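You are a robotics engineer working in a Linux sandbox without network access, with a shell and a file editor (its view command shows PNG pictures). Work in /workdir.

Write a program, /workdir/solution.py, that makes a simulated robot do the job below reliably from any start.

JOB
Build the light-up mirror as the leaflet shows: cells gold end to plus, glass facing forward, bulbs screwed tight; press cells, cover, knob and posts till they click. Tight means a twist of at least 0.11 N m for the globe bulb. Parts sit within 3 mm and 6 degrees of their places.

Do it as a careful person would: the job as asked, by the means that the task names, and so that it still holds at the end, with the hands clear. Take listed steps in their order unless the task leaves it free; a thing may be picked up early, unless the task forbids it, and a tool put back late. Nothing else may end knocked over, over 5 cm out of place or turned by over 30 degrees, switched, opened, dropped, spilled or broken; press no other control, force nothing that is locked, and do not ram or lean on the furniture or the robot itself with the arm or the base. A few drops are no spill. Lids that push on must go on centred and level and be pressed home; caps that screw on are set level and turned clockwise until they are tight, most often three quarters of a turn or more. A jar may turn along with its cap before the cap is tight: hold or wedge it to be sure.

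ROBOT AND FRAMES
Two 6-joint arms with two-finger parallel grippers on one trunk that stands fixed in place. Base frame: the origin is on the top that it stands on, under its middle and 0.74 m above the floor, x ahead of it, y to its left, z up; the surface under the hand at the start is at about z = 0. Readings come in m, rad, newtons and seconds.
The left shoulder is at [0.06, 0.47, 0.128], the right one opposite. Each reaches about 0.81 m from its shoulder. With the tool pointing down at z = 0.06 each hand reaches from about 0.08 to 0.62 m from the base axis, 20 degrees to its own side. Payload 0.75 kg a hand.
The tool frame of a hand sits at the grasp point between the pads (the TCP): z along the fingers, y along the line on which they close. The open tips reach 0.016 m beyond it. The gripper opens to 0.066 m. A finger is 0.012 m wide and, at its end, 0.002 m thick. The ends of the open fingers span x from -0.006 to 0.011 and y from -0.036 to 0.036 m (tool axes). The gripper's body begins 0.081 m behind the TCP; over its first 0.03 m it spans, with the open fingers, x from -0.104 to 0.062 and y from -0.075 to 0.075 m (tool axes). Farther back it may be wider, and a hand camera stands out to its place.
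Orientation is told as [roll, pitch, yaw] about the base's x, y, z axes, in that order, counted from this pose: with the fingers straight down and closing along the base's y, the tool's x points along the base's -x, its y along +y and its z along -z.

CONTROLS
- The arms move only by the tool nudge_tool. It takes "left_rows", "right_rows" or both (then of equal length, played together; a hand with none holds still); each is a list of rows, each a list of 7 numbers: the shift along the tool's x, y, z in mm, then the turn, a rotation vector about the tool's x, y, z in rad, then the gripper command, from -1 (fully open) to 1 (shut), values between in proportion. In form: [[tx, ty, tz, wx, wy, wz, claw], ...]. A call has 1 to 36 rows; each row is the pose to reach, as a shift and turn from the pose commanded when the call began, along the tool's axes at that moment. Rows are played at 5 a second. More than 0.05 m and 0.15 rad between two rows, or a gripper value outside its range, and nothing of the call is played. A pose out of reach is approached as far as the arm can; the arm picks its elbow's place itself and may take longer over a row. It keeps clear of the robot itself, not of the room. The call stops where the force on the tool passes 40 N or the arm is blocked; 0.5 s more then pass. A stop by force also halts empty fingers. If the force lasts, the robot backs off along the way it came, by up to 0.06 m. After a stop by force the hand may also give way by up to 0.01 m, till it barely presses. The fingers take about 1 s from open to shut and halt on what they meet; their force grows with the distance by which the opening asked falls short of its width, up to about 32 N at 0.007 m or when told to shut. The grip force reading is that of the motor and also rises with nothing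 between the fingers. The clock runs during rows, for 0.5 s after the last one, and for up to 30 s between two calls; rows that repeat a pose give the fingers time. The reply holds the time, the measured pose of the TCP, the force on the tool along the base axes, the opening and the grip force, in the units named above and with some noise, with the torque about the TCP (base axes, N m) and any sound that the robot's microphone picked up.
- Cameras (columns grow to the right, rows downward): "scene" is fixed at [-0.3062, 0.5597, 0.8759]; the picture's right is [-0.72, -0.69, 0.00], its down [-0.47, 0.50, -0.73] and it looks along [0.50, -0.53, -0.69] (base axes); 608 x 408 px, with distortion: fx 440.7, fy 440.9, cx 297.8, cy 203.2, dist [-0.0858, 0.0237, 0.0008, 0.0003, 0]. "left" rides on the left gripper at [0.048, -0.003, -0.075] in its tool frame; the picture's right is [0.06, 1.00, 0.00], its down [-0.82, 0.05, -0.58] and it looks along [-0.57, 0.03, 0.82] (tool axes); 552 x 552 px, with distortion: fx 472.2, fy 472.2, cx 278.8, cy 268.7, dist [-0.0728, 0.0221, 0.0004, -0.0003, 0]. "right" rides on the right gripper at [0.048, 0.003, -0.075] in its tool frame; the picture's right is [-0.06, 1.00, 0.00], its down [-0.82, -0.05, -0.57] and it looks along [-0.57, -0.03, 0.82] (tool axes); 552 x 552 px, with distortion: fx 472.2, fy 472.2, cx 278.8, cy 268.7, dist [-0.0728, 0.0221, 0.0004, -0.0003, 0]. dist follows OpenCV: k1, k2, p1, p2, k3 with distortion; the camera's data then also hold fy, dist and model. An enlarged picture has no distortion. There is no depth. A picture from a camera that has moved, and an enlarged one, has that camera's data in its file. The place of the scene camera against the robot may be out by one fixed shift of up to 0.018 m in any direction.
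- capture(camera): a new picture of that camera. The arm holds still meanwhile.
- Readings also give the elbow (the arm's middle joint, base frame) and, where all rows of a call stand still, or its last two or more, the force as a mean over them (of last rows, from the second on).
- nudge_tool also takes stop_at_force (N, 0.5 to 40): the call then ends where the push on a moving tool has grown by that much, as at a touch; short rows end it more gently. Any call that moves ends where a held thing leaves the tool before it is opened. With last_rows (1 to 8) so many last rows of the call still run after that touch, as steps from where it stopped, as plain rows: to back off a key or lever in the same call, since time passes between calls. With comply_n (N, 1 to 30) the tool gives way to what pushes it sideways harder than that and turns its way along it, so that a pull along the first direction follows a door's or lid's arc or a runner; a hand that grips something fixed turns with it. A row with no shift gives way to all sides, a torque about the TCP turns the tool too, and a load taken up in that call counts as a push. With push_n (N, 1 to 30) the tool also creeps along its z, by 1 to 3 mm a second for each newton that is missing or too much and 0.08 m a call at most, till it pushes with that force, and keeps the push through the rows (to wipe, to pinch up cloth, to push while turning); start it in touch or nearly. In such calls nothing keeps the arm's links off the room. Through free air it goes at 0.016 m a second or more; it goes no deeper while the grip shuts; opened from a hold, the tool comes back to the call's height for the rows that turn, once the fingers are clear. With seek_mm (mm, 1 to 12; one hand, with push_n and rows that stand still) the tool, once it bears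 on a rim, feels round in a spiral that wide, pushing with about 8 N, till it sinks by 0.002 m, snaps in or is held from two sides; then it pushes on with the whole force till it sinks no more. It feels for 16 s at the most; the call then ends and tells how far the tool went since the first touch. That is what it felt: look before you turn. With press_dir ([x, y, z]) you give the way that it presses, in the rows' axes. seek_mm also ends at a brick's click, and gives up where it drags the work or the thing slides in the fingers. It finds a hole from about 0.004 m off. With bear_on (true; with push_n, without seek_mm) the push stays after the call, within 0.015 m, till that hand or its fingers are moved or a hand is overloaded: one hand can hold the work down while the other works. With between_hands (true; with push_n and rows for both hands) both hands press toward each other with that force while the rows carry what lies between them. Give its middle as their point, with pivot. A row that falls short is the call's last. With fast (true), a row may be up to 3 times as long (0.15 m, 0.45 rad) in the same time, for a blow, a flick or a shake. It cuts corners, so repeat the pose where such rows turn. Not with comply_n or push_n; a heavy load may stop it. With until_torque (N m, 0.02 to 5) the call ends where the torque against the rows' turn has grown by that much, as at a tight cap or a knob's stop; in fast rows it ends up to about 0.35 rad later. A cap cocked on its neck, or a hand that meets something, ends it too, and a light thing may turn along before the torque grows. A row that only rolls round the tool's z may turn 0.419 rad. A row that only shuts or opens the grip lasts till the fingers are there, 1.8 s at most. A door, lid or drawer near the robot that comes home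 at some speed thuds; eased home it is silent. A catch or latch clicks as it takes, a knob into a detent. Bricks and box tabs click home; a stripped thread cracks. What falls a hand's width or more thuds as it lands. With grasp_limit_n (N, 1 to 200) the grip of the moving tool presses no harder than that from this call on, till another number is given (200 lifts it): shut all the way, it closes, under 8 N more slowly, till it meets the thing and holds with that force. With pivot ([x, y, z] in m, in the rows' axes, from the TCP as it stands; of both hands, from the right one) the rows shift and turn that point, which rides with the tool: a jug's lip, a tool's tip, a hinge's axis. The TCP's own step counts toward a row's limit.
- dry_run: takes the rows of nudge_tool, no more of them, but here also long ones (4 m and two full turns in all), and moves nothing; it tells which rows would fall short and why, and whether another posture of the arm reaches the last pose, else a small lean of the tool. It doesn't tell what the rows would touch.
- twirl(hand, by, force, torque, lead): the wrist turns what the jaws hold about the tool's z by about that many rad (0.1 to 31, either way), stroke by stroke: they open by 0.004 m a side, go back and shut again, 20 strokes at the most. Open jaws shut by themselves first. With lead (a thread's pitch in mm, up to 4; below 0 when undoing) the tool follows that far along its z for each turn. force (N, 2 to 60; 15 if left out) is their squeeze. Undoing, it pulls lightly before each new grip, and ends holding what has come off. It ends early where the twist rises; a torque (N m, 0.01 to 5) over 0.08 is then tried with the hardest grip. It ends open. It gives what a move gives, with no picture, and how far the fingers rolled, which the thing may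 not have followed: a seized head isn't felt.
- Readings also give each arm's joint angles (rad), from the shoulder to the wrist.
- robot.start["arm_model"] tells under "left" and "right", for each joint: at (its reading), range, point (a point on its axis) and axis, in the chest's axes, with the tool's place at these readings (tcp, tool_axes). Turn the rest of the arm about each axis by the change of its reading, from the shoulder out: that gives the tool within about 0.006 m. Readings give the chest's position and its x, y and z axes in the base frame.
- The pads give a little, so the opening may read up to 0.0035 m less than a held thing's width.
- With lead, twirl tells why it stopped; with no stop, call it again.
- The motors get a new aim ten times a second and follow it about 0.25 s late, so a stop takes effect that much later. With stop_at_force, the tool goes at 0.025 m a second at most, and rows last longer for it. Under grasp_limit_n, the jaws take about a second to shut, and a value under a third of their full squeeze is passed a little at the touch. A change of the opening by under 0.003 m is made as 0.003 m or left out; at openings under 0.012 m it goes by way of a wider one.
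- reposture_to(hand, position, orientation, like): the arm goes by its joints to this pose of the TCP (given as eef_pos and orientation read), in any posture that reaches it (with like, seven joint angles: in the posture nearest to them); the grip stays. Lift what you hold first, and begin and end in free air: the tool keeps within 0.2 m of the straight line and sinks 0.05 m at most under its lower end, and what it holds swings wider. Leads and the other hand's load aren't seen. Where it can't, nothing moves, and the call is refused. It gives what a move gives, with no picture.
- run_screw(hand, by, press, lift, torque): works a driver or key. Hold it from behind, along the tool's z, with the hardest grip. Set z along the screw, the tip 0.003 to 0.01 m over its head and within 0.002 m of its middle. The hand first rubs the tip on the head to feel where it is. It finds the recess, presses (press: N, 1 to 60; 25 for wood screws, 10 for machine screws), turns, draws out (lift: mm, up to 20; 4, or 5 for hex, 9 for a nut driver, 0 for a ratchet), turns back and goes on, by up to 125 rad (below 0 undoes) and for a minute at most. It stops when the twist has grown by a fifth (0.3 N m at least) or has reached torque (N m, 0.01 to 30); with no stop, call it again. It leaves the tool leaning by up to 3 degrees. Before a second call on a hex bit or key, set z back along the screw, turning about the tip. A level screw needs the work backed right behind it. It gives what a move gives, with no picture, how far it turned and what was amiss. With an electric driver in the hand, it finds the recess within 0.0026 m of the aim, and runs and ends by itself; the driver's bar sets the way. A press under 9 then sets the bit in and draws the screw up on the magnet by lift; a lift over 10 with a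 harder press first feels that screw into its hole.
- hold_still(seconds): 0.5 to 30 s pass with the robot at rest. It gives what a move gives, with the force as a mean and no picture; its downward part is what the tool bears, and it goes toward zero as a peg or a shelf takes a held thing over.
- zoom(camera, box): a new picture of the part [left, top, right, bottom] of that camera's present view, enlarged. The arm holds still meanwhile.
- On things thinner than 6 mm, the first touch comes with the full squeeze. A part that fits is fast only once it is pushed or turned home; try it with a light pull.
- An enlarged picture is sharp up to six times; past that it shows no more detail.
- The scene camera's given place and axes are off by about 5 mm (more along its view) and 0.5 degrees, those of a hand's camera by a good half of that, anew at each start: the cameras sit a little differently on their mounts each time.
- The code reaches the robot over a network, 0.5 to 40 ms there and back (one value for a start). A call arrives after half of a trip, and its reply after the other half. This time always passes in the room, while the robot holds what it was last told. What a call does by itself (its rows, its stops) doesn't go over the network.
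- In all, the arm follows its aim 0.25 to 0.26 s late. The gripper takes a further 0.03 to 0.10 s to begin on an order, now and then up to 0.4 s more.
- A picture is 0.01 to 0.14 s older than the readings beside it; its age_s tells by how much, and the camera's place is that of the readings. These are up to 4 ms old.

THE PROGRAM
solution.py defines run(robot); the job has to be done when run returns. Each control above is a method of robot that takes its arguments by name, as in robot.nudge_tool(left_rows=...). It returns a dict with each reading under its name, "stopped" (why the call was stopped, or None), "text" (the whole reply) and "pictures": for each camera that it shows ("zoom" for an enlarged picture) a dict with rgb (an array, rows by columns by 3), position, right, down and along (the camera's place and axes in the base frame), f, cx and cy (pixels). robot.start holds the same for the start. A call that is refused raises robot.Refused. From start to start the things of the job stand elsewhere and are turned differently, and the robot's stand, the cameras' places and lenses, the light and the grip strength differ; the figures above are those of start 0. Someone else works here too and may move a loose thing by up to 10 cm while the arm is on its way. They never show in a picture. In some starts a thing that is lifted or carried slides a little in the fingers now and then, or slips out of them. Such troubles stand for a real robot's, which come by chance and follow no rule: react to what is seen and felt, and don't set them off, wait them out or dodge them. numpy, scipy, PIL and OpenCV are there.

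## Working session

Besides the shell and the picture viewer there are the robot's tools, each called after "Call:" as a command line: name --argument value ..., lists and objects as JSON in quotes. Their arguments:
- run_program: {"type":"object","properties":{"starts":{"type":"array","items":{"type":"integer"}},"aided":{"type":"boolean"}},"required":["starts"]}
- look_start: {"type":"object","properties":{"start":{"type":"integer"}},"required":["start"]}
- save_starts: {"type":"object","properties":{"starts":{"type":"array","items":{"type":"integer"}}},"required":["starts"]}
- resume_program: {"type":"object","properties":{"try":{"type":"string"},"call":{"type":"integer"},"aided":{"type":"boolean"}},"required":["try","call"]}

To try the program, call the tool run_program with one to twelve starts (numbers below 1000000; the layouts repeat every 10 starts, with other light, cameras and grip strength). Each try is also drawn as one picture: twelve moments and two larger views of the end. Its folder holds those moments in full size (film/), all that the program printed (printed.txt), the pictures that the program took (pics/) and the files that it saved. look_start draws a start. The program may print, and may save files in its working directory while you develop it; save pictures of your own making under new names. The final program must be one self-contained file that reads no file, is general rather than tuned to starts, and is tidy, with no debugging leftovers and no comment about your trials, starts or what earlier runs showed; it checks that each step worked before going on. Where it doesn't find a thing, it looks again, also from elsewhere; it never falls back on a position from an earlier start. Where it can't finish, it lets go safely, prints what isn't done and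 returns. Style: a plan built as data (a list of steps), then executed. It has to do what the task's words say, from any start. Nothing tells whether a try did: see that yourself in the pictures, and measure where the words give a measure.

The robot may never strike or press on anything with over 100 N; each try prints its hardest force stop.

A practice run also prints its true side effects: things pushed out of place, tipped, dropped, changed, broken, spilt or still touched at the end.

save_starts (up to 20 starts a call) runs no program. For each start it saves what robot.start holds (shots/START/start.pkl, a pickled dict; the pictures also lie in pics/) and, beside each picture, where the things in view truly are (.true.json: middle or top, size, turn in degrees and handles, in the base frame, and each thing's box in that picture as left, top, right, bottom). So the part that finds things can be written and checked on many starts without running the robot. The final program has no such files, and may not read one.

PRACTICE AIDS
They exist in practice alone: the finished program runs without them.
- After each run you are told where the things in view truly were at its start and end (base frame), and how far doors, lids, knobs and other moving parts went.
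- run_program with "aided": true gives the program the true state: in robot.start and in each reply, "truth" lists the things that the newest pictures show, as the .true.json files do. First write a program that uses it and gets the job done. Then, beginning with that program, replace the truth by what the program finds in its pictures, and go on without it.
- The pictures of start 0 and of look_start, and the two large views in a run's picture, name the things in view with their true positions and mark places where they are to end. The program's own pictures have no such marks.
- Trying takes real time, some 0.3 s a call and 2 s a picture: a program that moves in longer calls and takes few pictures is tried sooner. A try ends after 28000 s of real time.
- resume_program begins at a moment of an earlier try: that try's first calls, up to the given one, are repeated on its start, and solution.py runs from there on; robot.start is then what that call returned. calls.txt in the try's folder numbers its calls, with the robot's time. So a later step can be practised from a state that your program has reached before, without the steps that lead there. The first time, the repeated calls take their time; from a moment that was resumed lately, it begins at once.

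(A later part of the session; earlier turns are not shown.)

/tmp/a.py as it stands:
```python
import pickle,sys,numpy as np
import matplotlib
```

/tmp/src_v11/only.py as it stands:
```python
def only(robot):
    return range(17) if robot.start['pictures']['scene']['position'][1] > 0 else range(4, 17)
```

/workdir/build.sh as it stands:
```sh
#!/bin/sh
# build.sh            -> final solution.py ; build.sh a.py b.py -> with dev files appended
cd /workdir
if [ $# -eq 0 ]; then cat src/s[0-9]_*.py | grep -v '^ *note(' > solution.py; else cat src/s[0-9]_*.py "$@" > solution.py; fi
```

```bash
cd /workdir; cat src/s5_job.py
```

```text
# ---------------------------------------------------------------- the plan

@dataclass(frozen=True)
class Kind:
    """How a kind of part is held and fitted."""
    holds: tuple            # the points that the fingers may close on, the best first
    width: float            # how wide the part is there
    lift: float             # how far it must rise to leave its tray
    depth: float            # how far above its seat it first meets what takes it
    marks: tuple            # the points of it that must find their way in
    shy: float = 3.0        # how far above its seat it may stop before it is pressed
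    play: float = 0.8       # how far the marks may be off for a try
    headings: tuple = (90, -90)
    turns: tuple = (0,)     # turns about z that leave the part the same
    deep: float = 0.0       # how far the middle of the pads goes past the point that they close on
    room: tuple = (9, 7)    # how far each finger stands off it on taking it and at the seat
    askew: float = 90.0     # by how many degrees it may lean as it is put in

    @cached_property
    def grasps(self):
        """Poses of the tool in the part's frame, each with a cost."""
        return [(1.5 * rank, pointing(hold, heading, lean) @ pose(Z * self.deep - PADS))
                for (rank, hold), lean, heading in product(enumerate(self.holds), LEANS, self.headings)]


ROUND, FOOT = tuple(range(0, 360, 30)), ((0, 0, 0),)
KINDS = {
    "cell": Kind(((0, 0, 0), (0, 18, 0), (0, -18, 0)), 18, 25, 23, ((0, -32, 0), (0, 32, 0)), 7, deep=-4, room=(9, 2)),
    "cover": Kind(((0, 0, 18),), 12, 20, 6, ((0, -40, 0), (0, 40, 0)), turns=(0, 180)),
    "knob": Kind(((0, 0, 8),), 26, 25, 11, FOOT, headings=ROUND, deep=-3),
    "post": Kind(((0, 0, 122), (0, 0, 80)), 22, 35, 24, FOOT, 6, headings=(90, -90, 0, 180), turns=(0, 180)),
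    "mirror": Kind(((0, 0, 97),), 6, 35, 131, ((0, -92, 0), (0, 92, 0)), play=1.2),
    "rail": Kind(((0, 0, 14), (0, 50, 14), (0, -50, 14)), 32, 20, 11, ((0, -100, 0), (0, 100, 0)), turns=(0, 180)),
    "bulb": Kind(((0, 0, 40.5),), 33, 35, 7.5, FOOT, 4, headings=ROUND, turns=ROUND, deep=7.5, askew=5),
    "magnifier": Kind(((0, 0, 70.2),), 56, 35, 24, FOOT, headings=(0, 180), deep=12, room=(5, 5), askew=5),
}
LEANS = (0, 10, 18, 26, -15, -25, 35, -35, 45, -45, 55, -55, 65, -65, 90, -90, 135, -135, 180)


@dataclass(frozen=True)
class Step:
    action: str             # "press" till it clicks, "set" in, or "screw" tight
    part: str
    host: str
    seat: tuple             # where the part ends, in its host's frame


PLAN = [
    Step("press", "cell", "plinth", (-9.5, 62, 15)),
    Step("press", "cell", "plinth", (-40.5, 62, 15)),
    Step("press", "cover", "plinth", (-25, 62, 24)),
    Step("press", "knob", "plinth", (-30, -30, 30.5)),
    Step("press", "post", "plinth", (45, -100, 6)),
    Step("press", "post", "plinth", (45, 100, 6)),
    Step("set", "mirror", "plinth", (45, 0, 30)),
    Step("set", "rail", "plinth", (45, 0, 150.2)),
    *[Step(action, "bulb", "rail", (0, y, z))
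      for y in (93, 31, -31, -93) for action, z in (("set", 23.5), ("screw", 15.4))],
    Step("set", "magnifier", "plinth", (-30, -92, 6)),
]


def lay_out(cell):
    """Puts the kit into the cell: the plinth, and the parts as they come in their two trays."""
    snug, lying = spread((0.6, 0.6, 0.15), (0.4, 0.4, 0.8)), spread((1, 1, 0.15), (0.2, 0.2, 1))
    plinth = cell.add("plinth", plinth_shape())
    small, large = cell.add("bulb tray", tray_shape()), cell.add("frame tray", tray_shape(half_y=88, top=24))
    for y in (43, -43):
        cell.add("cell", cell_shape(), small, pose((-14, y, 31)), lying)
    cell.add("cover", cover_shape(), small, pose((-88, 35, 22)), lying)
    cell.add("knob", knob_shape(), small, pose((-88, -55, 22)), lying)
    for x in (45, 105):
        for y in (40, -40):
            cell.add("bulb", bulb_shape(), small, pose((x, y, 6)), snug)
    for x in (85, -85):
        cell.add("post", post_shape(), large, pose((x, 0, 6)), snug)
    cell.add("mirror", mirror_shape(), large, pose((0, 62, 6), Z * 90 * DEG), snug)
    cell.add("rail", rail_shape(), large, pose((0, -62, 24), Z * 90 * DEG), lying)
    cell.add("magnifier", magnifier_shape(), large, pose((0, 0, 6), Z * 90 * DEG), snug)
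    cell.holders = [plinth, small, large]


# ---------------------------------------------------------------- doing a step

@dataclass
class Way:
    """A way to take a part somewhere."""
    cost: float
    arm: Arm
    grasp: np.ndarray       # the tool's pose in the part's frame
    opening: float
    end: np.ndarray


def fingertip(tool):
    """The height of the lowest corner of the fingertips."""
    return apply(tool, TIPS)[2] - 6 * abs(tool[2, 0])


def slant(tool):
    """How awkward it is that the fingers do not point straight down."""
    sway, down = abs(tool[2, 1]), min(1, -tool[2, 2])
    return 3 * np.arccos(down) + 6 * sway if sway < 0.55 and down > 0.4 else np.inf


def strain(arm, tool, rise, gap):
    """How awkward it is for an arm to come down by rise to that pose of its tool."""
    if (low := arm.solve(tool, margin=0.08)) is None or (high := arm.solve(raised(tool, rise), low, 0.08)) is None:
        return np.inf
    if (gaps := np.array([gap(low), gap(high)])).min() < -0.5:
        return np.inf
    return slant(tool) + abs(low[5]) / 2 + (12 - gaps).clip(0).sum() / 8 + 2 * max(0, 0.9 - high[2])


GRIPPED = spread(1, (0.5, 1, 0.7))      # how a part may shift as the pads close on it
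LET_GO = spread(1, 1)
GLOBE = (0, 0, 40.5)
STROKE = 2.8        # rad of one turn of the wrist
TWIST = 0.35        # N m that a bulb must take; 0.11 are asked for
TRIES = 9


class Fitting:
    """One part's way to its seat."""

    def __init__(self, cell, action, part, host, seat):
        self.cell, self.vision, self.kind = cell, cell.vision, KINDS[part.name]
        self.action, self.part, self.host, self.seat = action, part, host, seat
        self.depth, self.turns, self.askew = self.kind.depth, self.kind.turns, self.kind.askew
        self.arm = self.grasp = self.home = None
        self.finished, self.upright, self.tries, self.failed = False, True, 0, []

    @property
    def done(self):
        return self.finished and self.part.parent is self.host and self.over_seat

    @property
    def over_seat(self):
        return norm(self.misses()[:, :2], axis=1).max() < 12

    @property
    def seated(self):
        return norm(self.misses()[:, :2], axis=1).max() < 4 and abs(self.misses()[:, 2]).max() < max(4, self.kind.shy)

    @property
    def held(self):
        return self.arm is not None and self.part.parent is self.arm

    @property
    def gripped(self):
        return self.arm.width > max(1.2, self.kind.width / 2)

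    def attempt(self):
        """Goes on from where the part is now."""
        self.tries += 1
        try:
            if self.tries > 1:
                self.recover()
            if self.action != "screw":
                self.bring()
            elif self.over_seat:
                self.screw()
            else:
                raise Trouble("it is not in its socket")
        except Lost:
            raise
        except (Trouble, self.cell.robot.Refused) as trouble:
            note(traceback.format_exc())
            print(f"{self.part.name}: {trouble}")
        if self.tries >= TRIES and not self.done:
            raise Trouble(f"the {self.part.name} cannot be fitted")

    def bring(self):
        if self.held and not self.choose_seat():
            self.put_back()
        if not self.held and not self.seated:
            if not (way := self.way_to_seat(self.part.pose)):
                if not self.rearrange():
                    self.shove()
                return
            self.seat, self.upright = inverse(self.host.pose) @ way.end, True
            self.fetch(way)
        if self.held:
            self.insert()
            if self.action == "press":
                self.arm.bear_down(self.part.pose[:3, 3], lambda: self.clicked() or self.height() < -1.2)
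            self.release()
        if self.part.parent is not self.host:
            self.part.hang(self.host, self.part.pose, LET_GO)
        if self.action == "press" and not self.clicked():
            self.push_home()
        self.finished = True
        self.cell.heard.clear()

    def recover(self):
        """Finds out, after a trouble, where the part and its host are."""
        self.free_hand()
        self.cell.find(self.host if self.held else self.part, not self.held)

    def free_hand(self):
        """Lifts the part clear, or takes the fingers off it if it is in its seat or no longer between them."""
        arm, part = self.arm, self.part
        if self.held:
            arm.grip(0)
            if self.gripped and not self.seated:
                self.lift()
                return
            part.hang(self.host if self.gripped else self.cell.table, part.pose, LET_GO)
            part.known = self.gripped
        if arm is not None and norm(arm.pose[:3, 3] - part.middle) < 120:
            if arm.width > 1.2:
                arm.grip(max(arm.width, self.kind.width + 2 * self.kind.room[1]))
            with suppress(NoWay):
                arm.rise(35)
            arm.grip(OPEN)

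    def abandon(self):
        self.free_hand()
        if self.held:
            self.put_back()

    def put_back(self):
        """Puts the part back where it came from."""
        back = Fitting(self.cell, "set", self.part, *self.home)
        back.arm, back.grasp, back.home, back.depth = self.arm, self.grasp, self.home, self.kind.lift - 15
        back.turns, back.askew = (0,), 90
        back.choose_seat()
        try:
            back.insert()
        except NoWay:
            raise
        except Trouble:
            back.descend()
        back.let_go(self.part.pose, LET_GO)

    # taking

    def spares(self, grasp):
        """Whether the hand, behind its fingers, stays clear of the part."""
        centres, radii = apply(grasp, HAND_BALLS[:, :3]), HAND_BALLS[:, 3]
        return all((solid.gap(centres) > radii).all() for solid in self.part.shape.solids)

    def grasps(self, place):
        """The tool poses that hold the part where it has that pose, clear of what it lies on, each with a cost."""
        floor = apply(place, self.part.shape.corners())[:, 2].min() + 1.5
        for cost, grasp in self.kind.grasps:
            if slant(tool := place @ grasp) < np.inf and self.spares(grasp):
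                tool = tool @ pose(Z * max(0, floor - fingertip(tool)) / tool[2, 2])
                same = sum(abs(apply(tool - other, AROUND)).max() < 9 for other in self.failed)
                alike = sum(norm(apply(tool - other, PALM)) < 12 for other in self.failed)
                if same < 2:
                    yield cost + same + 0.6 * alike, tool

    def best_way(self, place, ends, rise):
        """The least awkward way to take the part from place and lower it by rise to one of these poses, or None.
        The more a pose is turned from the first, the more it costs."""
        kind, cell, motion = self.kind, self.cell, ends[0] @ inverse(place)
        grasps = [(cost + slant(tool) + slant(motion @ tool), cost, tool) for cost, tool in self.grasps(place)]
        turning = [0.6 * norm(rotation_vector(inverse(end) @ ends[0])) for end in ends]
        nested = any(norm((host.pose @ nest - place)[:3, 3]) < 12 for host, nest in cell.nests[self.part.name])
        for (room, tips), arm in product(((kind.room[0], True), (3, not nested)), cell.nearest_arms(place)):
            best = Way(np.inf, arm, None, kind.width + 2 * room, None)
            at_start = cell.gauge(arm, [self.part], best.opening, alone=True, tips=tips)
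            at_end = cell.gauge(arm, [self.part], kind.width + 4, alone=True, tips=False)
            for least, cost, tool in sorted(grasps, key=first):
                if least < best.cost and (cost := cost + strain(arm, tool, kind.lift + 10, at_start)) < best.cost:
                    grasp = inverse(place) @ tool
                    for end, extra in zip(ends, turning):
                        if (total := cost + strain(arm, end @ grasp, rise, at_end) + extra) < best.cost:
                            best.cost, best.grasp, best.end = total, grasp, end
            if best.cost < np.inf:
                return best
        return None

    def way_to_seat(self, place):
        ends = [self.host.pose @ self.seat @ turned(Z, turn * DEG) for turn in self.turns]
        return self.best_way(place, ends, self.depth + 40)

    def rearrange(self):
        """Lays the part down in a place from which there is a way to its seat. Tells whether it could."""
        part, offers = self.part, []
        if not self.best_way(part.pose, [part.pose], 0):
            return False
        for holder, place in islice(self.cell.free_places(part), 200):
            if (way := self.best_way(part.pose, [place], 40)) and (onward := self.way_to_seat(place)):
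                offers.append((way.cost + 2 * onward.cost, way, holder))
            if len(offers) == 6:
                break
        if offers:
            _, way, holder = min(offers, key=first)
            note("rearrange", len(offers), holder.name, show(way.end))
            self.fetch(way)
            self.home = holder, inverse(holder.pose) @ way.end
            self.put_back()
        return bool(offers)

    def shoves(self):
        """Ways to push the part, with shut fingers, along what it lies on to where it has more room."""
        cell, part = self.cell, self.part
        points, floor = apply(part.pose, part.shape.outline(AFAR)[0][::4]), cell.heights(part.middle[None])[0]
        distances = cell.clearance([part, cell.holder_under(part.middle)])
        gaps = {arm: cell.gauge(arm, [part], 0, alone=True) for arm in cell.arms}
        lengths = np.arange(0, 200, 10)
        for along in circle(0, 1, Z, 48)[0]:
            rooms = np.array([distances(points + along * length).min() for length in lengths])
            free = np.minimum.accumulate(rooms) > min(0, rooms[0]) - 2
            free &= (lengths > 20) & (rooms > 12) & (cell.heights(part.middle + np.outer(lengths, along)) <= floor)
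            costs = np.where(free, lengths / 40 + (30 - rooms).clip(0) / 4, np.inf)
            ahead, aside = ((points - part.middle) @ axis for axis in (along, np.cross(Z, along)))
            behind = part.middle + along * (ahead[abs(aside) < 14].min(initial=0) - 12)
            behind[2] = max(floor + 3, part.middle[2] - 2)
            for arm, heading, lean in product(cell.arms, ROUND, (0, 25)) if free.any() else ():
                tool = pointing(behind, heading, lean) @ pose(-TIPS)
                path = [pose(along * share * (lengths[costs.argmin()] + 8)) @ tool for share in (0, 0.5, 1)]
                yield costs.min() + sum(strain(arm, stop, 40, gaps[arm]) for stop in path), arm, path[0], path[-1]

    def shove(self):
        cost, arm, start, end = min(self.shoves(), key=first, default=(np.inf, None, None, None))
< truncated lines 321-352 >
...ty < 0.45 and self.tries == 1):
            raise Trouble("it is not as it was")
        arm.grip(opening)
        for _ in range(3):
            arm.steady(above(top), 1.0)
            if not self.vision.look(arm.camera, part.middle, 150)[part].good:
                raise Trouble("it is not where it was")
            note("fetch miss", arm.pose[:3, 3] - above(top)[:3, 3])
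            if norm((arm.pose - above(top))[:2, 3]) < 1.3:
                break
        arm.rise(above(0)[2, 3] - arm.pose[2, 3], 4)
        note("at grasp", arm.pose[:3, 3] - above(0)[:3, 3])
        if arm.pose[2, 3] > above(0)[2, 3] + 2:
            arm.rise(above(0)[2, 3] - arm.pose[2, 3], 2)
        if norm((arm.pose - above(0))[:3, 3]) > 4.5:
            raise Trouble("the fingers did not get round it")

    def take(self, force=200):
        self.arm.grip(0, force)
        if not 0.8 * self.kind.width - 1 < self.arm.width < self.kind.width + 2.5:
            raise Trouble("the fingers missed it")

    def fetch(self, way):
        part, self.arm, self.grasp = self.part, way.arm, way.grasp
        note("grasp", way.arm.side, f"{np.arccos(-(part.pose @ way.grasp)[2, 2].clip(-1)) / DEG:.0f}/{np.arccos(-(way.end @ way.grasp)[2, 2].clip(-1)) / DEG:.0f}", way.cost, way.opening, show(way.grasp), show(self.seat))
        self.failed.append(part.pose @ way.grasp)
        self.close_in(way.opening)
        self.take()
        self.failed.pop()
        if part.parent in self.cell.holders:
            part.parent.loosen(FLAT / 2)
        if not self.over_seat:
            self.home = part.parent, inverse(part.parent.pose) @ part.pose
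        part.hang(self.arm, part.pose, GRIPPED * (1 if self.tries == 1 else 2.5), self.arm.pads)
        self.lift()
        self.check_hold(self.arm.camera)

    def lift(self):
        """Lifts the part clear of its seat, or of whatever else it stands in."""
        if self.over_seat:
            height = self.depth + 10 - self.height()
        else:
            holder, place = self.home
            height = self.kind.lift + (holder.pose @ place - self.part.pose)[2, 3]
        if height > 0:
            self.arm.rise(height)

    def check_hold(self, camera, focus=None, span=None):
        """Looks how the part sits between the pads now."""
        part, arm = self.part, self.arm
        if not self.gripped:
            raise Trouble("it slipped out of the fingers")
        picture = self.vision.snap(camera, focus, span)
        part.loosen(SLIDE * (0.7, 1.5, 1, 1, 1, 0.8), arm.pads)
        sights = self.vision.fit(picture) if camera is arm.camera else self.vision.follow_held(picture, part, arm.pads)
        note("held", arm.width, show(inverse(part.pose) @ arm.pose @ inverse(self.grasp)))
        return sights

    # putting in

    def above_seat(self, height):
        """The tool pose that holds the part that high above its seat: upright, or else with the hand as it took it."""
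        seat, tool = self.host.pose @ self.seat, inverse(self.part.pose) @ self.arm.pose
        if self.upright:
            return raised(seat @ tool, height)
        misses = apply(seat @ self.grasp @ inverse(tool), self.kind.marks) - apply(seat, self.kind.marks)
        return pose(-np.r_[misses[:, :2].mean(0), misses[:, 2].min() - height]) @ seat @ self.grasp

    def choose_seat(self):
        """Finds a turn of the seat that can be reached with the part as it sits in the fingers now."""
        gap, seat = self.cell.gauge(self.arm, [self.part], alone=True, tips=False), self.seat
        may_lean = (self.grasp @ inverse(self.arm.pose) @ self.part.pose)[2, 2] > np.cos(self.askew * DEG)
        for self.upright, turn in product((True, False) if may_lean else (True,), self.turns):
            self.seat = seat @ turned(Z, turn * DEG)
            if strain(self.arm, self.above_seat(0), self.depth + 25, lambda joints: gap(joints) + 2) < np.inf:
                return True
        self.seat = seat
        return False

    def misses(self):
        """How far each of the part's marks is from where it belongs."""
        return apply(self.part.pose, self.kind.marks) - apply(self.host.pose @ self.seat, self.kind.marks)

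    def height(self):
        return self.misses()[:, 2].max()

    def watch(self, height):
        """Lets the free hand's camera see the part's marks, at about that height, against the host."""
        camera, place = self.cell.other(self.arm).camera, raised(self.host.pose @ self.seat, height + 6)
        length = norm(self.kind.marks[0])
        views = [(place[:3, 3], 90 + length)] if length < 50 else [(mark, 90) for mark in apply(place, self.kind.marks)]
        return [self.vision.look(camera, *view) for view in views]

    def oversee(self):
        """Makes sure, with the free hand's camera, of the part in the hand and of its host."""
        camera, place = self.cell.other(self.arm).camera, (self.host.pose @ self.seat)[:3, 3] + Z * (self.depth + 10)
        sights = self.check_hold(camera, place, 220 + norm(self.kind.marks[0]))
        if sights[self.host].length > 150 and not sights[self.host].good and self.tries < 5:
            raise Trouble(f"the {self.host.name} is not where it was")

    def viewpoints(self):
        """Takes the free hand from one place to the next from which it sees the seat."""
        target = (self.host.pose @ self.seat)[:3, 3] + Z * (self.depth + 10)
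        others = [self.arm.solve(self.above_seat(height)) for height in (0, self.depth + 30)]
        others = [joints for joints in others if joints is not None]
        for _ in range(2):
            for _ in self.cell.tour(self.cell.other(self.arm), target, [self.part], 6, others=others):
                self.oversee()
                self.watch(self.height())
                yield

    def hover(self, offset):
        """Holds the part just above its seat, shifted by offset. Tells whether the pictures bear that out."""
        for _ in range(3):
            if not self.choose_seat():
                raise Trouble("it sits askew in the fingers")
            marks = apply(inverse(self.arm.pose) @ self.part.pose, self.kind.marks)
            self.arm.steady(pose(offset) @ self.above_seat(self.depth + 3), self.kind.play, marks)
            self.part.loosen(spread(0.2, 0.15), self.arm.pads)
            doubtful = any(sights[self.part].doubtful for sights in self.watch(self.depth))
            note("hover", self.misses().ravel(), "DOUBT" * doubtful)
            if doubtful:
                self.oversee()
            elif norm((self.misses() - offset)[:, :2], axis=1).max() < self.kind.play + 0.3:
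                break
        return not doubtful

    def insert(self):
        """Tries, from ever other views and in the end a little off the aim, till the part goes down into its seat."""
        arm = self.arm
        arm.travel(self.above_seat(self.depth + 25))
        self.check_hold(arm.camera)
        self.vision.look(self.cell.scene, self.part.middle, 260)
        viewpoints = self.viewpoints()
        next(viewpoints, None)
        arm.settle(self.above_seat(self.depth + 10))
        self.cell.heard.clear()
        for attempt in range(10):
            next(viewpoints, None)
            offset = 0.3 * max(0, attempt - 3) * np.array([np.cos(2.4 * attempt), np.sin(2.4 * attempt), 0])
            if not self.hover(offset) and attempt < 3:
                continue
            freely = self.descend()
            self.host.loosen(FLAT * (self.host is not self.cell.table))
            if self.clicked():
                return
            self.oversee()
            note("lowered", self.misses().ravel())
            if self.height() < max(self.kind.shy + 2.5 * freely, self.depth / 10):
                return
            self.lift()
        raise Trouble("it would not go in")

    def descend(self):
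        """Lowers the part bit by bit, till it is at its seat, is held up or begins to buckle aside.
        Tells whether it went freely."""
        start = self.misses()
        while (height := self.misses()[:, 2].mean()) > 0.8 and not self.clicked():
            inside, bearing = height < self.depth - 8, self.arm.bearing()
            if bearing > (11 if inside else 7) or (bearing > 2 and abs(self.misses() - start)[:, :2].max() > 3.5):
                break
            self.arm.rise(-min(height + 1, 14 if inside and bearing < 4 else 6), 3.5)
            note("  down", self.misses().ravel(), self.arm.bearing(), self.cell.heard)
        freely = self.arm.bearing() < 4
        self.arm.ease()
        return freely

    def heard(self, *words):
        return any(word in sound for sound in self.cell.heard for word in words)

    def clicked(self):
        return self.action == "press" and self.heard("snap", "click")

    def push_home(self):
        """Presses the part home from above, with shut fingers."""
        arm, top = self.arm, apply(self.part.pose, Z * self.part.shape.corners()[:, 2].max())
        gap = self.cell.gauge(arm, [self.part], 0, alone=True, tips=False)
        tools = [pointing(top, heading, lean) @ pose(-TIPS) for heading in ROUND for lean in (0, 10, 20)]
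        tool = min(tools, key=lambda tool: strain(arm, tool, 25, gap))
        self.cell.withdraw(self.cell.other(arm))
        arm.grip(0)
        arm.travel(raised(tool, 25))
        arm.steady(raised(tool, self.kind.shy + 2), 1.5)
        arm.rise(tool[2, 3] - arm.pose[2, 3] - 1, 2)
        arm.bear_down(apply(tool, TIPS), self.clicked, 31 + 2 * self.tries)
        arm.rise(25)
        arm.grip(OPEN)
        if not self.clicked():
            raise Trouble("it did not click")
        self.part.hang(self.host, self.host.pose @ self.seat, LET_GO / 2)

    def let_go(self, place, deviation):
        """Opens the fingers, draws them off the part and looks at it."""
        part, arm = self.part, self.arm
        part.hang(self.host, place, deviation)
        for thing in {self.host, self.cell.holders[0]} - {self.cell.table}:
            thing.loosen(FLAT / 3)
        arm.grip(self.kind.width + 2 * self.kind.room[1])
        arm.rise(self.headroom(arm.pose) + 10)
        arm.grip(OPEN)
        return self.vision.look(arm.camera)

    def release(self):
        sights = [self.let_go(self.host.pose @ self.seat, LET_GO), *self.watch(0)]
        note("left", show(inverse(self.host.pose @ self.seat) @ self.part.pose))
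        seen = self.seated and any(sight[self.part].sure for sight in sights)
        if not self.clicked() and (self.heard("thud") or not seen):
            raise Trouble("it did not stay in its seat")

    # screwing

    def screw(self):
        """Turns the part, stroke by stroke and following it down, till it takes a twist of TWIST."""
        part = self.part
        self.arm = arm = self.cell.nearest_arms(part.pose)[0]
        outward = np.arctan2(*(part.pose[:3, 3] - arm.pivots[0])[1::-1]) / DEG
        self.grasp = inverse(part.pose) @ pointing(apply(part.pose, GLOBE) + Z * 4, outward)
        self.close_in(self.kind.width + 2 * self.kind.room[0])
        to_go = self.height() + 1
        part.loosen(spread((0, 0, 3), 0))
        arm.roll(-STROKE / 2)
        for stroke in range(12):
            self.take(16)
            free = arm.roll(STROKE, np.clip(to_go - 1.3 * stroke, 0, 1.3), 0.1, until_torque=0.15)
            note(tell(self, "stroke"))
            if not free:
                break
            arm.grip(self.kind.width + 9)
            arm.roll(-STROKE)
        self.take()
        tight = not free and arm.twist(TWIST)
        note(tell(self, f"tight {tight}"))
        sight = self.let_go(raised(self.host.pose @ self.seat, 2), spread((0.5, 0.5, 3), 1))[part]
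        note("screwed", show(inverse(self.host.pose @ self.seat) @ part.pose))
        self.finished = tight and sight.good and self.height() < 4
        if not self.finished:
            raise Trouble("it is not yet tight")


# ---------------------------------------------------------------- doing the job

def learn(cell, arm):
    """Lets a hand learn its errors by seeing the holders from several sides. Tells how well the views agree."""
    plinth, *trays = cell.holders
    tray, matches = min(trays, key=lambda t: norm(t.pose[:3, 3] - arm.pivots[0])), []
    cell.calibrate(arm)
    for holder, count, distances in ((plinth, 1, (330, 290)), (plinth, 3, (230, 280)), (tray, 2, (310, 360))):
        for _ in cell.tour(arm, apply(holder.pose, Z * 30), [holder], count, distances, (45, 60, 75), 45):
            matches.append(cell.pin(cell.vision.snap(arm.camera), holder))
    note("learnt", arm.side, np.array(matches), arm.offsets.error / DEG, arm.base.error, arm.camera.link.error * (1, 1, 1, 57, 57, 57), "cast", np.median(arm.camera.casts, 0), np.median(cell.scene.casts, 0))
    cell.withdraw(arm)
    return np.mean(sorted(matches)[:3])


def get_bearings(cell):
    """Finds the holders, and has each arm learn its errors."""
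    plinth = cell.holders[0]
    cell.survey()
    leaflet = [(x, y, z) for x, z in ((160, 0), (400, 0), (400, 275), (285, 275)) for y in (-220, 220)]
    cell.backdrop = [(plinth.pose, Solid(leaflet))]
    for arm in cell.arms:
        for needed in (0.7, 0.65, 0):
            undo = cell.vision.remember(plinth)
            if learn(cell, arm) > needed:
                break
            undo()


def assign(cell):
    """Gives each step of the plan its part; a step that screws works on the part of the step before."""
    stock, fittings = list(cell.things), []
    for step in PLAN:
        part = fittings[-1].part if step.action == "screw" else stock.pop([t.name for t in stock].index(step.part))
        host = next(t for t in cell.things if t.name == step.host)
        fittings.append(Fitting(cell, step.action, part, host, pose(step.seat)))
        cell.nests[step.part].append((host, pose(step.seat)))
    return fittings


def work_through(fittings):
    """Always works on the first step that is not done."""
    while not all(fitting.done for fitting in fittings):
        for fitting in fittings:
            fitting.finished = fitting.done
        next(fitting for fitting in fittings if not fitting.finished).attempt()


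def clear_hands(cell, fittings):
    """Puts back what is still held, and takes both hands away from the work."""
    moves = [fitting.abandon for fitting in fittings if fitting.tries and not fitting.done]
    for move in moves + [partial(cell.withdraw, arm) for arm in cell.arms]:
        try:
            move()
        except (Trouble, cell.robot.Refused) as trouble:
            print("on leaving:", trouble)


def run(robot):
    cell = Cell(robot)
    lay_out(cell)
    fittings = assign(cell)
    try:
        get_bearings(cell)
        work_through(fittings)
    except (Trouble, robot.Refused) as trouble:
        print("giving up:", trouble)
    clear_hands(cell, fittings)
    left = [f"{fitting.action} {fitting.part.name}" for fitting in fittings if not fitting.done]
    print("not done: " + ", ".join(left) if left else "the mirror is built")
```

```bash
cd /workdir; cat src/s3_arm.py; cat src/miss.py src/only.py
```

```text
# ---------------------------------------------------------------- arms

JOINTS = [0, 1, 3, 4, 5, 6]
STIFFNESS = np.array([43, 265, 227, 15, 74, 10]) * 1000.0       # N mm per rad
SLACK = np.array([1.2, 1.2, 1.5, 4, 4, 4]) / 1000               # joint errors that change with the posture
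SIDEWAYS = np.array([1, 0, 0, 1, 0, 1], bool)                   # joints that may rest while the hand goes down
MOUNT = spread((2.3, 2.3, 3.5), 0.4)                            # how far a hand's camera may be from its given place
OPEN = 66.0
PADS, TIPS, PALM = np.array([(2.5, 0, 8), (3.5, 0, 16), (0, 0, -90)])       # in the tool frame
FINGERS_DOWN = turned(Y, np.pi)
FINGER = [(x, y, 16) for x in (-2.5, 9.7) for y in (-0.8, 3.8)] + [(x, y, -15) for x in (-14, 17) for y in (0, 17)] \
    + [(x, y, z) for x in (-28, 31) for y in (2, 27) for z in (-48, -80)]
FINGER_SOLIDS = [Solid(np.array(FINGER) * (1, k, 1)) for k in (1, -1)]
HAND_SOLIDS = [Solid(corners((-24, -78, -106), (24, 78, -74))), Solid(corners((20, -14, -100), (66, 14, -64))),
               Solid(corners((-106, -34, -150), (-45, 34, -95))), Solid(corners((-40, -40, -230), (40, 40, -100)))]
TIP_BALLS = np.array([(3 + k * x, r, z, r) for x, z, r in ((4.2, 12.5, 3), (5.5, 4, 4.5), (7, -6, 6.5), (8, -17, 9))
                      for k in (1, -1)])
FINGER_BALLS = np.array([(-9, 12, -32, 13), (11, 12, -32, 13), (-15, 14, -55, 15), (17, 14, -55, 15)])
HAND_BALLS = np.array([(x, y, -92, 17) for x in (-9, 9) for y in (-62, -37, -12, 12, 37, 62)]
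                      + [(48, 0, -78, 15), (-78, 14, -122, 30), (-78, -14, -122, 30)]
                      + [(0, 0, -130, 36), (0, 0, -180, 40)])


def pointing(place, heading, lean=0.0):
    """A tool pose whose camera looks towards heading and whose fingers lean that way (degrees)."""
    return pose(place, Z * heading * DEG) @ turned(Y, -lean * DEG) @ FINGERS_DOWN


def reading(reply, side):
    roll, pitch, yaw = reply[side + "_orientation"]
    place = np.array(reply[side + "_eef_pos"]) * 1000
    return pose(place, Z * yaw) @ turned(Y, pitch) @ turned(X, roll) @ FINGERS_DOWN


class Arm:
    """One arm. Poses are true poses of the tool, as far as they are known; joints are as the motors read."""

    def __init__(self, cell, side):
        start, belief = cell.robot.start, cell.belief
        model, chest = start["arm_model"][side], np.array(start["chest position"]) * 1000
        self.cell, self.side = cell, side
        self.home, self.limits = np.array(model["at"])[JOINTS], np.array(model["range"])[JOINTS]
        self.pivots = np.array(model["point"])[JOINTS] * 1000 + chest
        self.axes = np.array([unit(axis) for axis in np.array(model["axis"])[JOINTS]])
        self.twists = np.array([np.r_[np.c_[np.cross(np.eye(3), axis), np.cross(pivot, axis)], np.zeros((1, 4))]
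                                for pivot, axis in zip(self.pivots, self.axes)])
        self.tool = frame(*model["tool_axes"], np.array(model["tcp"]) * 1000 + chest)
        self.foot = np.array([(*self.pivots[0, :2], z, radius) for z, radius in ((0, 85), (50, 70), (110, 55))])
        self.base = Link(belief, np.eye(4), spread((3, 3, 2), (0.5, 0.5, 0.7)))
        self.offsets = Link(belief, np.eye(4), np.array([1, 1, 1, 3, 3, 3]) * DEG)
        self.slack = Link(belief, np.eye(4), SLACK)
        self.camera = Camera(belief, side, start["pictures"][side], self, reading(start, side), MOUNT)
        self.fingers = Thing(belief, "fingers", None, self, pose(), spread(0.05, 0.02))
        self.joints, self.fingers.known = self.home, True
        self.read(start)
        self.aim, self.lag, self.trend, self.command = self.joints, np.zeros(6), np.zeros(6), None
        self.drag = np.array([[-3, -26, -9, -3, -4, -3], [3, 0, 5, 3, 4, 3]]) / 1000
        self.opening, self.adrift = OPEN, True

    # kinematics

    def _chain(self, joints):
        """The tool's pose, and a point on and the axis of each joint."""
        angles = (joints - self.home)[:, None, None]
        steps = np.eye(4) + np.sin(angles) * self.twists + (1 - np.cos(angles)) * self.twists @ self.twists
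        for k in range(1, 6):
            steps[k] = steps[k - 1] @ steps[k]
        pivots = (steps[:, :3, :3] @ self.pivots[:, :, None])[..., 0] + steps[:, :3, 3]
        return steps[5] @ self.tool, pivots, (steps[:, :3, :3] @ self.axes[:, :, None])[..., 0]

    def _invert(self, goal, joints):
        for _ in range(25):
            m, pivots, axes = self._chain(joints)
            miss = np.r_[goal[:3, 3] - m[:3, 3], rotation_vector(goal @ inverse(m))]
            if norm(miss[:3]) < 0.01 and norm(miss[3:]) < 5e-5:
                return joints
            step = np.linalg.lstsq(np.c_[np.cross(axes, m[:3, 3] - pivots), axes].T, miss, rcond=None)[0]
            joints = joints + step * min(1, 0.4 / abs(step).max())
        return None

    def _true_chain(self, joints):
        base = pose(self.base.error[:3], self.base.error[3:])
        m, pivots, axes = self._chain(joints + self.offsets.error + self.slack.error)
        return base @ m, apply(base, pivots), axes @ base[:3, :3].T

    def locate(self):
        m, pivots, axes = self._true_chain(self.joints)
        jacobian = self.base.after(None)[1]
        jacobian[:, self.offsets.at] = jacobian[:, self.slack.at] = np.c_[np.cross(pivots, axes), axes].T
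        return m, jacobian

    def pose_at(self, joints):
        return self._true_chain(joints)[0]

    @property
    def pose(self):
        return self.pose_at(self.joints)

    @property
    def pads(self):
        """The frame whose x-y plane lies between the pads, with its x level."""
        across = self.pose[:3, 1]
        level = np.cross(Z, across)
        return frame(level, np.cross(across, level), across, apply(self.pose, PADS))

    def solve(self, goal, near=None, margin=0.04):
        """The joints that truly put the tool at goal, or None."""
        error = self.offsets.error + self.slack.error
        if near is None:
            bearing = np.arctan2(*(goal[:2, 3] - self.pivots[0, :2])[::-1])
            sideways = pose(turn=-Z * bearing)[:3, :3] @ goal[:3, 1]
            roll = np.arctan2(-sideways[0], sideways[1]) * -(self.axes[5] @ self.tool[:3, 2])
            near = np.array([bearing * self.axes[0, 2], 0, 1.8, 0, 1.3, roll])
        joints = self._invert(inverse(pose(self.base.error[:3], self.base.error[3:])) @ goal, near + error)
        return joints - error if joints is not None and self.allows(joints - error, margin) else None

    def allows(self, joints, margin):
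        """Whether the joints are within their ranges, with wrist and elbow bent and the hand off the shoulder."""
        inside = (joints > self.limits[:, 0] + margin) & (joints < self.limits[:, 1] - margin)
        if not (inside.all() and joints[4] > 0.2 and joints[2] > 0.15):
            return False
        return joints[2] < 2.3 or norm(apply(self._chain(joints)[0], PALM) - self.pivots[1]) > 148 + 65 * margin

    # the room that it takes

    def balls(self, joints, opening=None, tips=True):
        """Balls (centre, radius) that enclose the fingers, the rest of the hand and the arm."""
        m, pivots, _ = self._true_chain(joints)
        half = (self.width if opening is None else opening) / 2
        finger = np.vstack([TIP_BALLS, FINGER_BALLS]) if tips else FINGER_BALLS
        hand = np.vstack([(finger + (0, half, 0, 0)) * (1, k, 1, 1) for k in (1, -1)] + [HAND_BALLS])
        limbs = np.vstack([np.linspace(pivots[1], pivots[2], 6)[3:], np.linspace(pivots[2], pivots[4], 6)])
        return np.vstack([np.c_[apply(m, hand[:, :3]), hand[:, 3]], np.c_[limbs, np.full(9, 42)]])

    def bodies(self, camera):
        """What of this arm may stand in a camera's way, as poses with solids."""
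        m = self.pose
        bodies = [(m @ pose(Y * k * self.width / 2), [solid]) for k, solid in zip((1, -1), FINGER_SOLIDS)]
        if camera is not self.camera:
            _, pivots, _ = self._true_chain(self.joints)
            cube = corners([-38] * 3, [38] * 3)
            limbs = [Solid(np.vstack([pivots[a] + cube, pivots[b] + cube])) for a, b in ((1, 2), (2, 4))]
            bodies += [(m, HAND_SOLIDS), (np.eye(4), limbs)]
        return bodies

    # moving

    def read(self, reply):
        joints = np.array(reply[self.side + "_joint angles"])[JOINTS]
        finer = self._invert(reading(reply, self.side), joints)
        joints = finer if finer is not None and abs(finer - joints).max() < 0.02 else joints
        self.slack.fade(np.exp(-norm(joints - self.joints) / 0.7), SLACK)
        self.joints, self.width = joints, reply[self.side + "_width"] * 1000
        self.force, self.torque = norm(reply[self.side + "_ft_force"]), reply[self.side + "_wrist_torque"][2]

    def synchronise(self):
        """Makes the commanded pose known, in free air."""
        m = self._chain(self.joints)[0]
        r = (m @ FINGERS_DOWN)[:3, :3]
        angles = [np.arctan2(r[2, 1], r[2, 2]), -np.arcsin(r[2, 0]), np.arctan2(r[1, 0], r[0, 0])]
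        self.aim, self.lag = self.joints, np.zeros(6)
        self.command = m
        with suppress(self.cell.robot.Refused):
            self.cell.call("reposture_to", hand=self.side, position=list(m[:3, 3] / 1000), orientation=angles,
                           like=list(np.insert(self.joints, 2, 0)))
            self.command, self.adrift = m, False

    def _drag(self, joints):
        """How far the command must lead each joint against friction, going down and going up."""
        pivots = self._chain(joints)[1]
        return self.drag * (1, norm((pivots[4] - pivots[1])[:2]) / 400, 1, 1, 1, 1)

    def play(self, path, leads=None, **options):
        """Plays one row for each set of joints. The command leads them by their friction, and further by leads.
        False if the torque that was asked for ended it."""
        commands, last = [], self.command
        for k, joints in enumerate(path):
            self.aim, self.trend = joints, np.clip(self.trend + joints - self.aim, -0.001, 0.001)
            self.lag = np.select([self.trend <= -0.001, self.trend >= 0.001], self._drag(joints), self.lag)
            lead = self.lag + (0 if leads is None else leads[k])
            command = self._chain(np.clip(joints + lead, *(self.limits + (0.012, -0.012)).T))[0]
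            step = inverse(last) @ command
            count = int(max(norm(step[:3, 3]) / 48, norm(rotation_vector(step)) / 0.145)) + 1
            commands += [last @ partly(step, i / count) for i in range(1, count + 1)]
            commands[-1] = last = command
        for done in range(0, len(commands), 36):
            steps = [inverse(self.command) @ command for command in commands[done:done + 36]]
            rows = [[*map(float, np.r_[s[:3, 3], rotation_vector(s)]), 1 - self.opening / 33] for s in steps]
            reply = self.cell.call("nudge_tool", **{self.side + "_rows": rows}, **options)
            if "until_torque" in options and "torque" in str(reply["stopped"]):
                return False
            if reply["stopped"] or "out of reach" in reply["text"]:
                self.lose_track()
                raise Trouble(f"the {self.side} arm was stopped")
            self.command = commands[done + len(steps) - 1]
        return True

    def lose_track(self):
        """After a stop of either arm, the commanded pose is known only roughly."""
        self.command, self.aim, self.adrift = self._chain(self.joints)[0], self.joints, True
        self.lag, self.trend = np.zeros((2, 6))

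    def grip(self, opening, force=200):
        self.opening = float(np.clip(opening, 0, OPEN))
        for _ in range(3):
            before = self.width
            rows = [[0, 0, 0, 0, 0, 0, 1 - self.opening / 33]] * 2
            self.cell.call("nudge_tool", **{self.side + "_rows": rows}, grasp_limit_n=force)
            if abs(self.width - self.opening) < 1.5 or abs(self.width - before) < 0.5:
                break

    def straight(self, goal, step=6.0):
        """The joints along a straight line from the present aim to goal."""
        start = self.pose_at(self.aim)
        way = inverse(start) @ goal
        count = int(max(norm(way[:3, 3]) / step, norm(rotation_vector(way)) * 150 / step)) + 1
        path = [self.aim]
        for share in np.arange(1, count + 1) / count:
            path.append(self.solve(start @ partly(way, share), path[-1], 0.015))
            if path[-1] is None:
                raise NoWay(f"the {self.side} arm cannot reach")
        return path[1:]

    def slide(self, goal, step=6.0):
        path = self.straight(goal, step)
        self.play(path + path[-1:])

    def rise(self, height, step=6.0):
        self.slide(raised(self.pose_at(self.aim), height), step)

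    def settle(self, goal, sway=0.02):
        """Comes to rest at goal from a little above, with every joint turning the way it will on going down,
        and learns from the miss how the friction holds the joints back."""
        joints, above = self.solve(goal, self.aim, 0.02), self.solve(raised(goal, 10), self.aim, 0.0)
        if joints is None or above is None:
            raise NoWay(f"the {self.side} arm cannot reach")
        back = 1.5 * (above - joints)
        back = np.where(back < -0.002, -1, 1) * np.maximum(abs(back), sway * np.array([0.8, 0.6, 0.8, 1, 1, 1]))
        if self.pose_at(joints + back)[2, 3] < goal[2, 3] + 6:
            back += above - joints
        start = np.clip(joints + back, *(self.limits + (0.012, -0.012)).T)
        self.play([*np.linspace(self.aim, start, 4)[1:], *np.linspace(start, joints, 9), *[joints] * 3])
        if self.pose[2, 3] > goal[2, 3] + 7:
            self.ease()
            self.rise(20)
            raise Trouble(f"the {self.side} hand was held up")
        way, scale = ((back < 0).astype(int), np.arange(6)), self._drag(joints)[0] / self.drag[0]
        self.drag[way] += np.clip(np.where(SIDEWAYS, 0.3, 0.45) * (joints - self.joints) / scale, -0.012, 0.012)
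        self.drag += np.maximum(0, self.drag[0] - self.drag[1] + 0.001) * [[-0.5], [0.5]]

    def steady(self, goal, play, marks=((0, 0, 0),)):
        """Settles again and again, till these points of the tool lie within play of their aim, seen from above."""
        for attempt in range(8):
            self.settle(goal)
            miss = apply(self.pose, marks) - apply(goal, marks)
            note("   steady", miss.ravel(), (self.joints - self.aim) * 1000)
            if norm(miss[:, :2], axis=1).max() < play * (0.8 + attempt / 10) and abs(miss[:, 2]).max() < 2.5:
                break
        self.aim = np.where(SIDEWAYS, self.joints, self.aim)
        self.lag[SIDEWAYS] = self.trend[SIDEWAYS] = 0

    def roll(self, angle, drop=0.0, step=0.3, **options):
        """Turns the last joint clockwise, seen from above, while the hand sinks by drop. False if it was stopped."""
        end = self.solve(raised(self.pose_at(self.aim), -drop), self.aim, 0.0) if drop else self.aim
        end = end + np.eye(6)[5] * angle * np.sign(self.axes[5] @ self.tool[:3, 2])
        path = list(np.linspace(self.aim, end, int(abs(angle) / step) + 2)[1:])
        return self.play(path + path[-1:], **options)

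    def twist(self, torque):
        """Turns on, bit by bit, till the hand bears that torque at rest, and relaxes. Tells whether it got there."""
        for _ in range(30):
            self.roll(0.012)
            note("twist", self.joints[5], self.torque)
            if reached := self.torque > torque:
                break
        self.roll(-0.8 * abs(self.aim[5] - self.joints[5]))
        return reached

    def bearing(self):
        """About how hard the hand bears down, in N, from how far it is held above its aim."""
        m, pivots, axes = self._true_chain(self.joints)
        give = (np.cross(axes, m[:3, 3] - pivots)[:, 2] ** 2 / STIFFNESS).sum()
        return (m[2, 3] - self.pose_at(self.aim)[2, 3]) / max(give, 0.6)

    def _level(self):
        """Takes the height that the hand has for its aim."""
        place = self.pose_at(self.aim)
        joints = self.solve(raised(place, self.pose[2, 3] - place[2, 3]), self.aim, 0.0)
        self.aim = self.aim if joints is None else joints

    def ease(self):
        """Ceases to bear down: each joint rests where it is."""
        self.aim, self.trend, self.lag = self.joints, np.zeros(6), self._drag(self.joints).mean(0)
        self.play([self.aim] * 2)

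    def bear_down(self, at, until, limit=33):
        """Bears down ever harder on the point at, without straying sideways, until that function is true or the
        force reads over limit."""
        trim, lead = np.zeros((2, 6))
        for force in range(6, 49, 3):
            self._level()
            if until() or self.force > limit:
                break
            _, pivots, axes = self._true_chain(self.aim)
            trim += 0.5 * (self.aim - self.joints)
            before, lead = lead, trim - force * np.cross(axes, at - pivots)[:, 2] / STIFFNESS
            self.play([self.aim] * 4, [(before + lead) / 2] + [lead] * 3)
            note("press", force, self.force, self.pose[:3, 3] - self.pose_at(self.aim)[:3, 3], self.cell.heard)
        self.play([self.aim] * 3, [lead / 2, 0, 0])

    def travel(self, goal, margins=(22, 15, 9)):
        """Goes to goal through free air, the slower the less room there is."""
        joints = self.solve(goal)
        if joints is None:
            raise NoWay(f"the {self.side} arm cannot reach")
        if self.adrift:
            self.synchronise()
        margin, stops = next(((m, stops) for m in margins if (stops := self.cell.route(self, joints, m))), (0, None))
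        if not stops:
            raise NoWay(f"the {self.side} arm has no free way")
        note(f"narrow way {margin}" if margin < 22 else None)
        path, last = [], self.aim
        for stop in stops:
            path += list(np.linspace(last, stop, int(self.span(last, stop) / (2 * margin - 6)) + 2)[1:])
            last = stop
        path[-1:] = list(np.linspace(path[-2] if len(path) > 1 else self.aim, joints, 3)[1:])
        self.play(path + [joints])

    def span(self, a, b):
        """About how far the hand goes between two sets of joints."""
        reach = norm((self._chain((a + b) / 2)[0][:3, 3] - self.pivots[0])[:2])
        return norm((b - a) * (reach, reach, 350, 280, 280, 280))


def only(robot): return (4, 5, 6, 7, 16)
_hover, _descend = Fitting.hover, Fitting.descend
def hover_(self, offset):
    DBG['hard'] = False
    if self in DBG['fittings'] and self.tries == 1:
        k = DBG['fittings'].index(self); self.n = getattr(self, 'n', 0) + 1
        g = np.random.default_rng([k, self.n, int(abs(self.cell.robot.start['pictures']['scene']['position'][0]) * 1e4)])
        if self.n <= (2 if k == 16 else 1):
            a = g.uniform(0, 7) if k != 16 or self.n == 1 else g.choice([0, 0, np.pi])
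            offset = g.uniform(2.5, 3.5) * np.array([np.cos(a), np.sin(a), 0]); DBG['hard'] = k == 16 and self.n == 2
            note("INDUCED", offset, DBG['hard'])
    return _hover(self, offset)
def descend_(self):
    if not DBG.get('hard'): return _descend(self)
    for _ in range(5):
        if self.arm.bearing() > 11 or self.height() < 12 or abs(self.misses()[0, 0]) > 12: break
        self.arm.rise(-6, 3.5); note("  down", self.misses().ravel(), self.arm.bearing(), self.cell.heard)
    self.arm.ease(); return False
Fitting.hover, Fitting.descend = hover_, descend_


def only(robot): return range(8)
```

```bash
cd /workdir; sh build.sh; python /tmp/unused.py; awk 'length>120' solution.py; grep -n "note(\|DBG" solution.py; wc solution.py; cp solution.py /tmp/final_v13.py; rm -rf /tmp/src_v13; cp -r src /tmp/src_v13; head -60 solution.py
```

```text
def run
undefined set()
  2257  13602 112471 solution.py
"""Builds the light-up mirror with two arms.

One Kalman filter holds the errors of arms and cameras and the place of every part. It is corrected
by fitting the parts' outlines to pictures. The job is a list of steps (PLAN); for each, one hand
fetches and fits the part while the other hand's camera watches. Lengths are in mm, angles in rad.
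"""
from collections import defaultdict
from contextlib import suppress
from dataclasses import dataclass
from functools import cached_property, partial
from itertools import chain, islice, product
from operator import itemgetter
from types import SimpleNamespace

import cv2
import numpy as np
from scipy.spatial import ConvexHull
from scipy.spatial.distance import cdist

DEG = np.pi / 180
X, Y, Z = np.eye(3)
AROUND = np.r_[np.eye(3), -np.eye(3)] * 20      # points by which to compare two poses
AFAR = np.array([-300.0, 200, 500])             # any eye from which to take points of an outline
norm, first = np.linalg.norm, itemgetter(0)


class Trouble(Exception):
    """A step did not go as it should."""


class Lost(Trouble):
    """A thing is nowhere to be seen."""


class NoWay(Trouble):
    """An arm cannot get to where it should."""


# ---------------------------------------------------------------- rigid motions

def pose(place=(0, 0, 0), turn=(0, 0, 0)):
    """The 4 x 4 pose with this place and rotation vector."""
    m = np.eye(4)
    m[:3, :3] = cv2.Rodrigues(np.array(turn, float))[0]
    m[:3, 3] = place
    return m


def turned(axis, angle):
    return pose(turn=axis * angle)


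def raised(m, height):
    return pose(Z * height) @ m


def frame(x, y, z, place):
    """The pose with about these axes."""
    u, _, v = np.linalg.svd(np.c_[x, y, z])
    m = pose(place)
```

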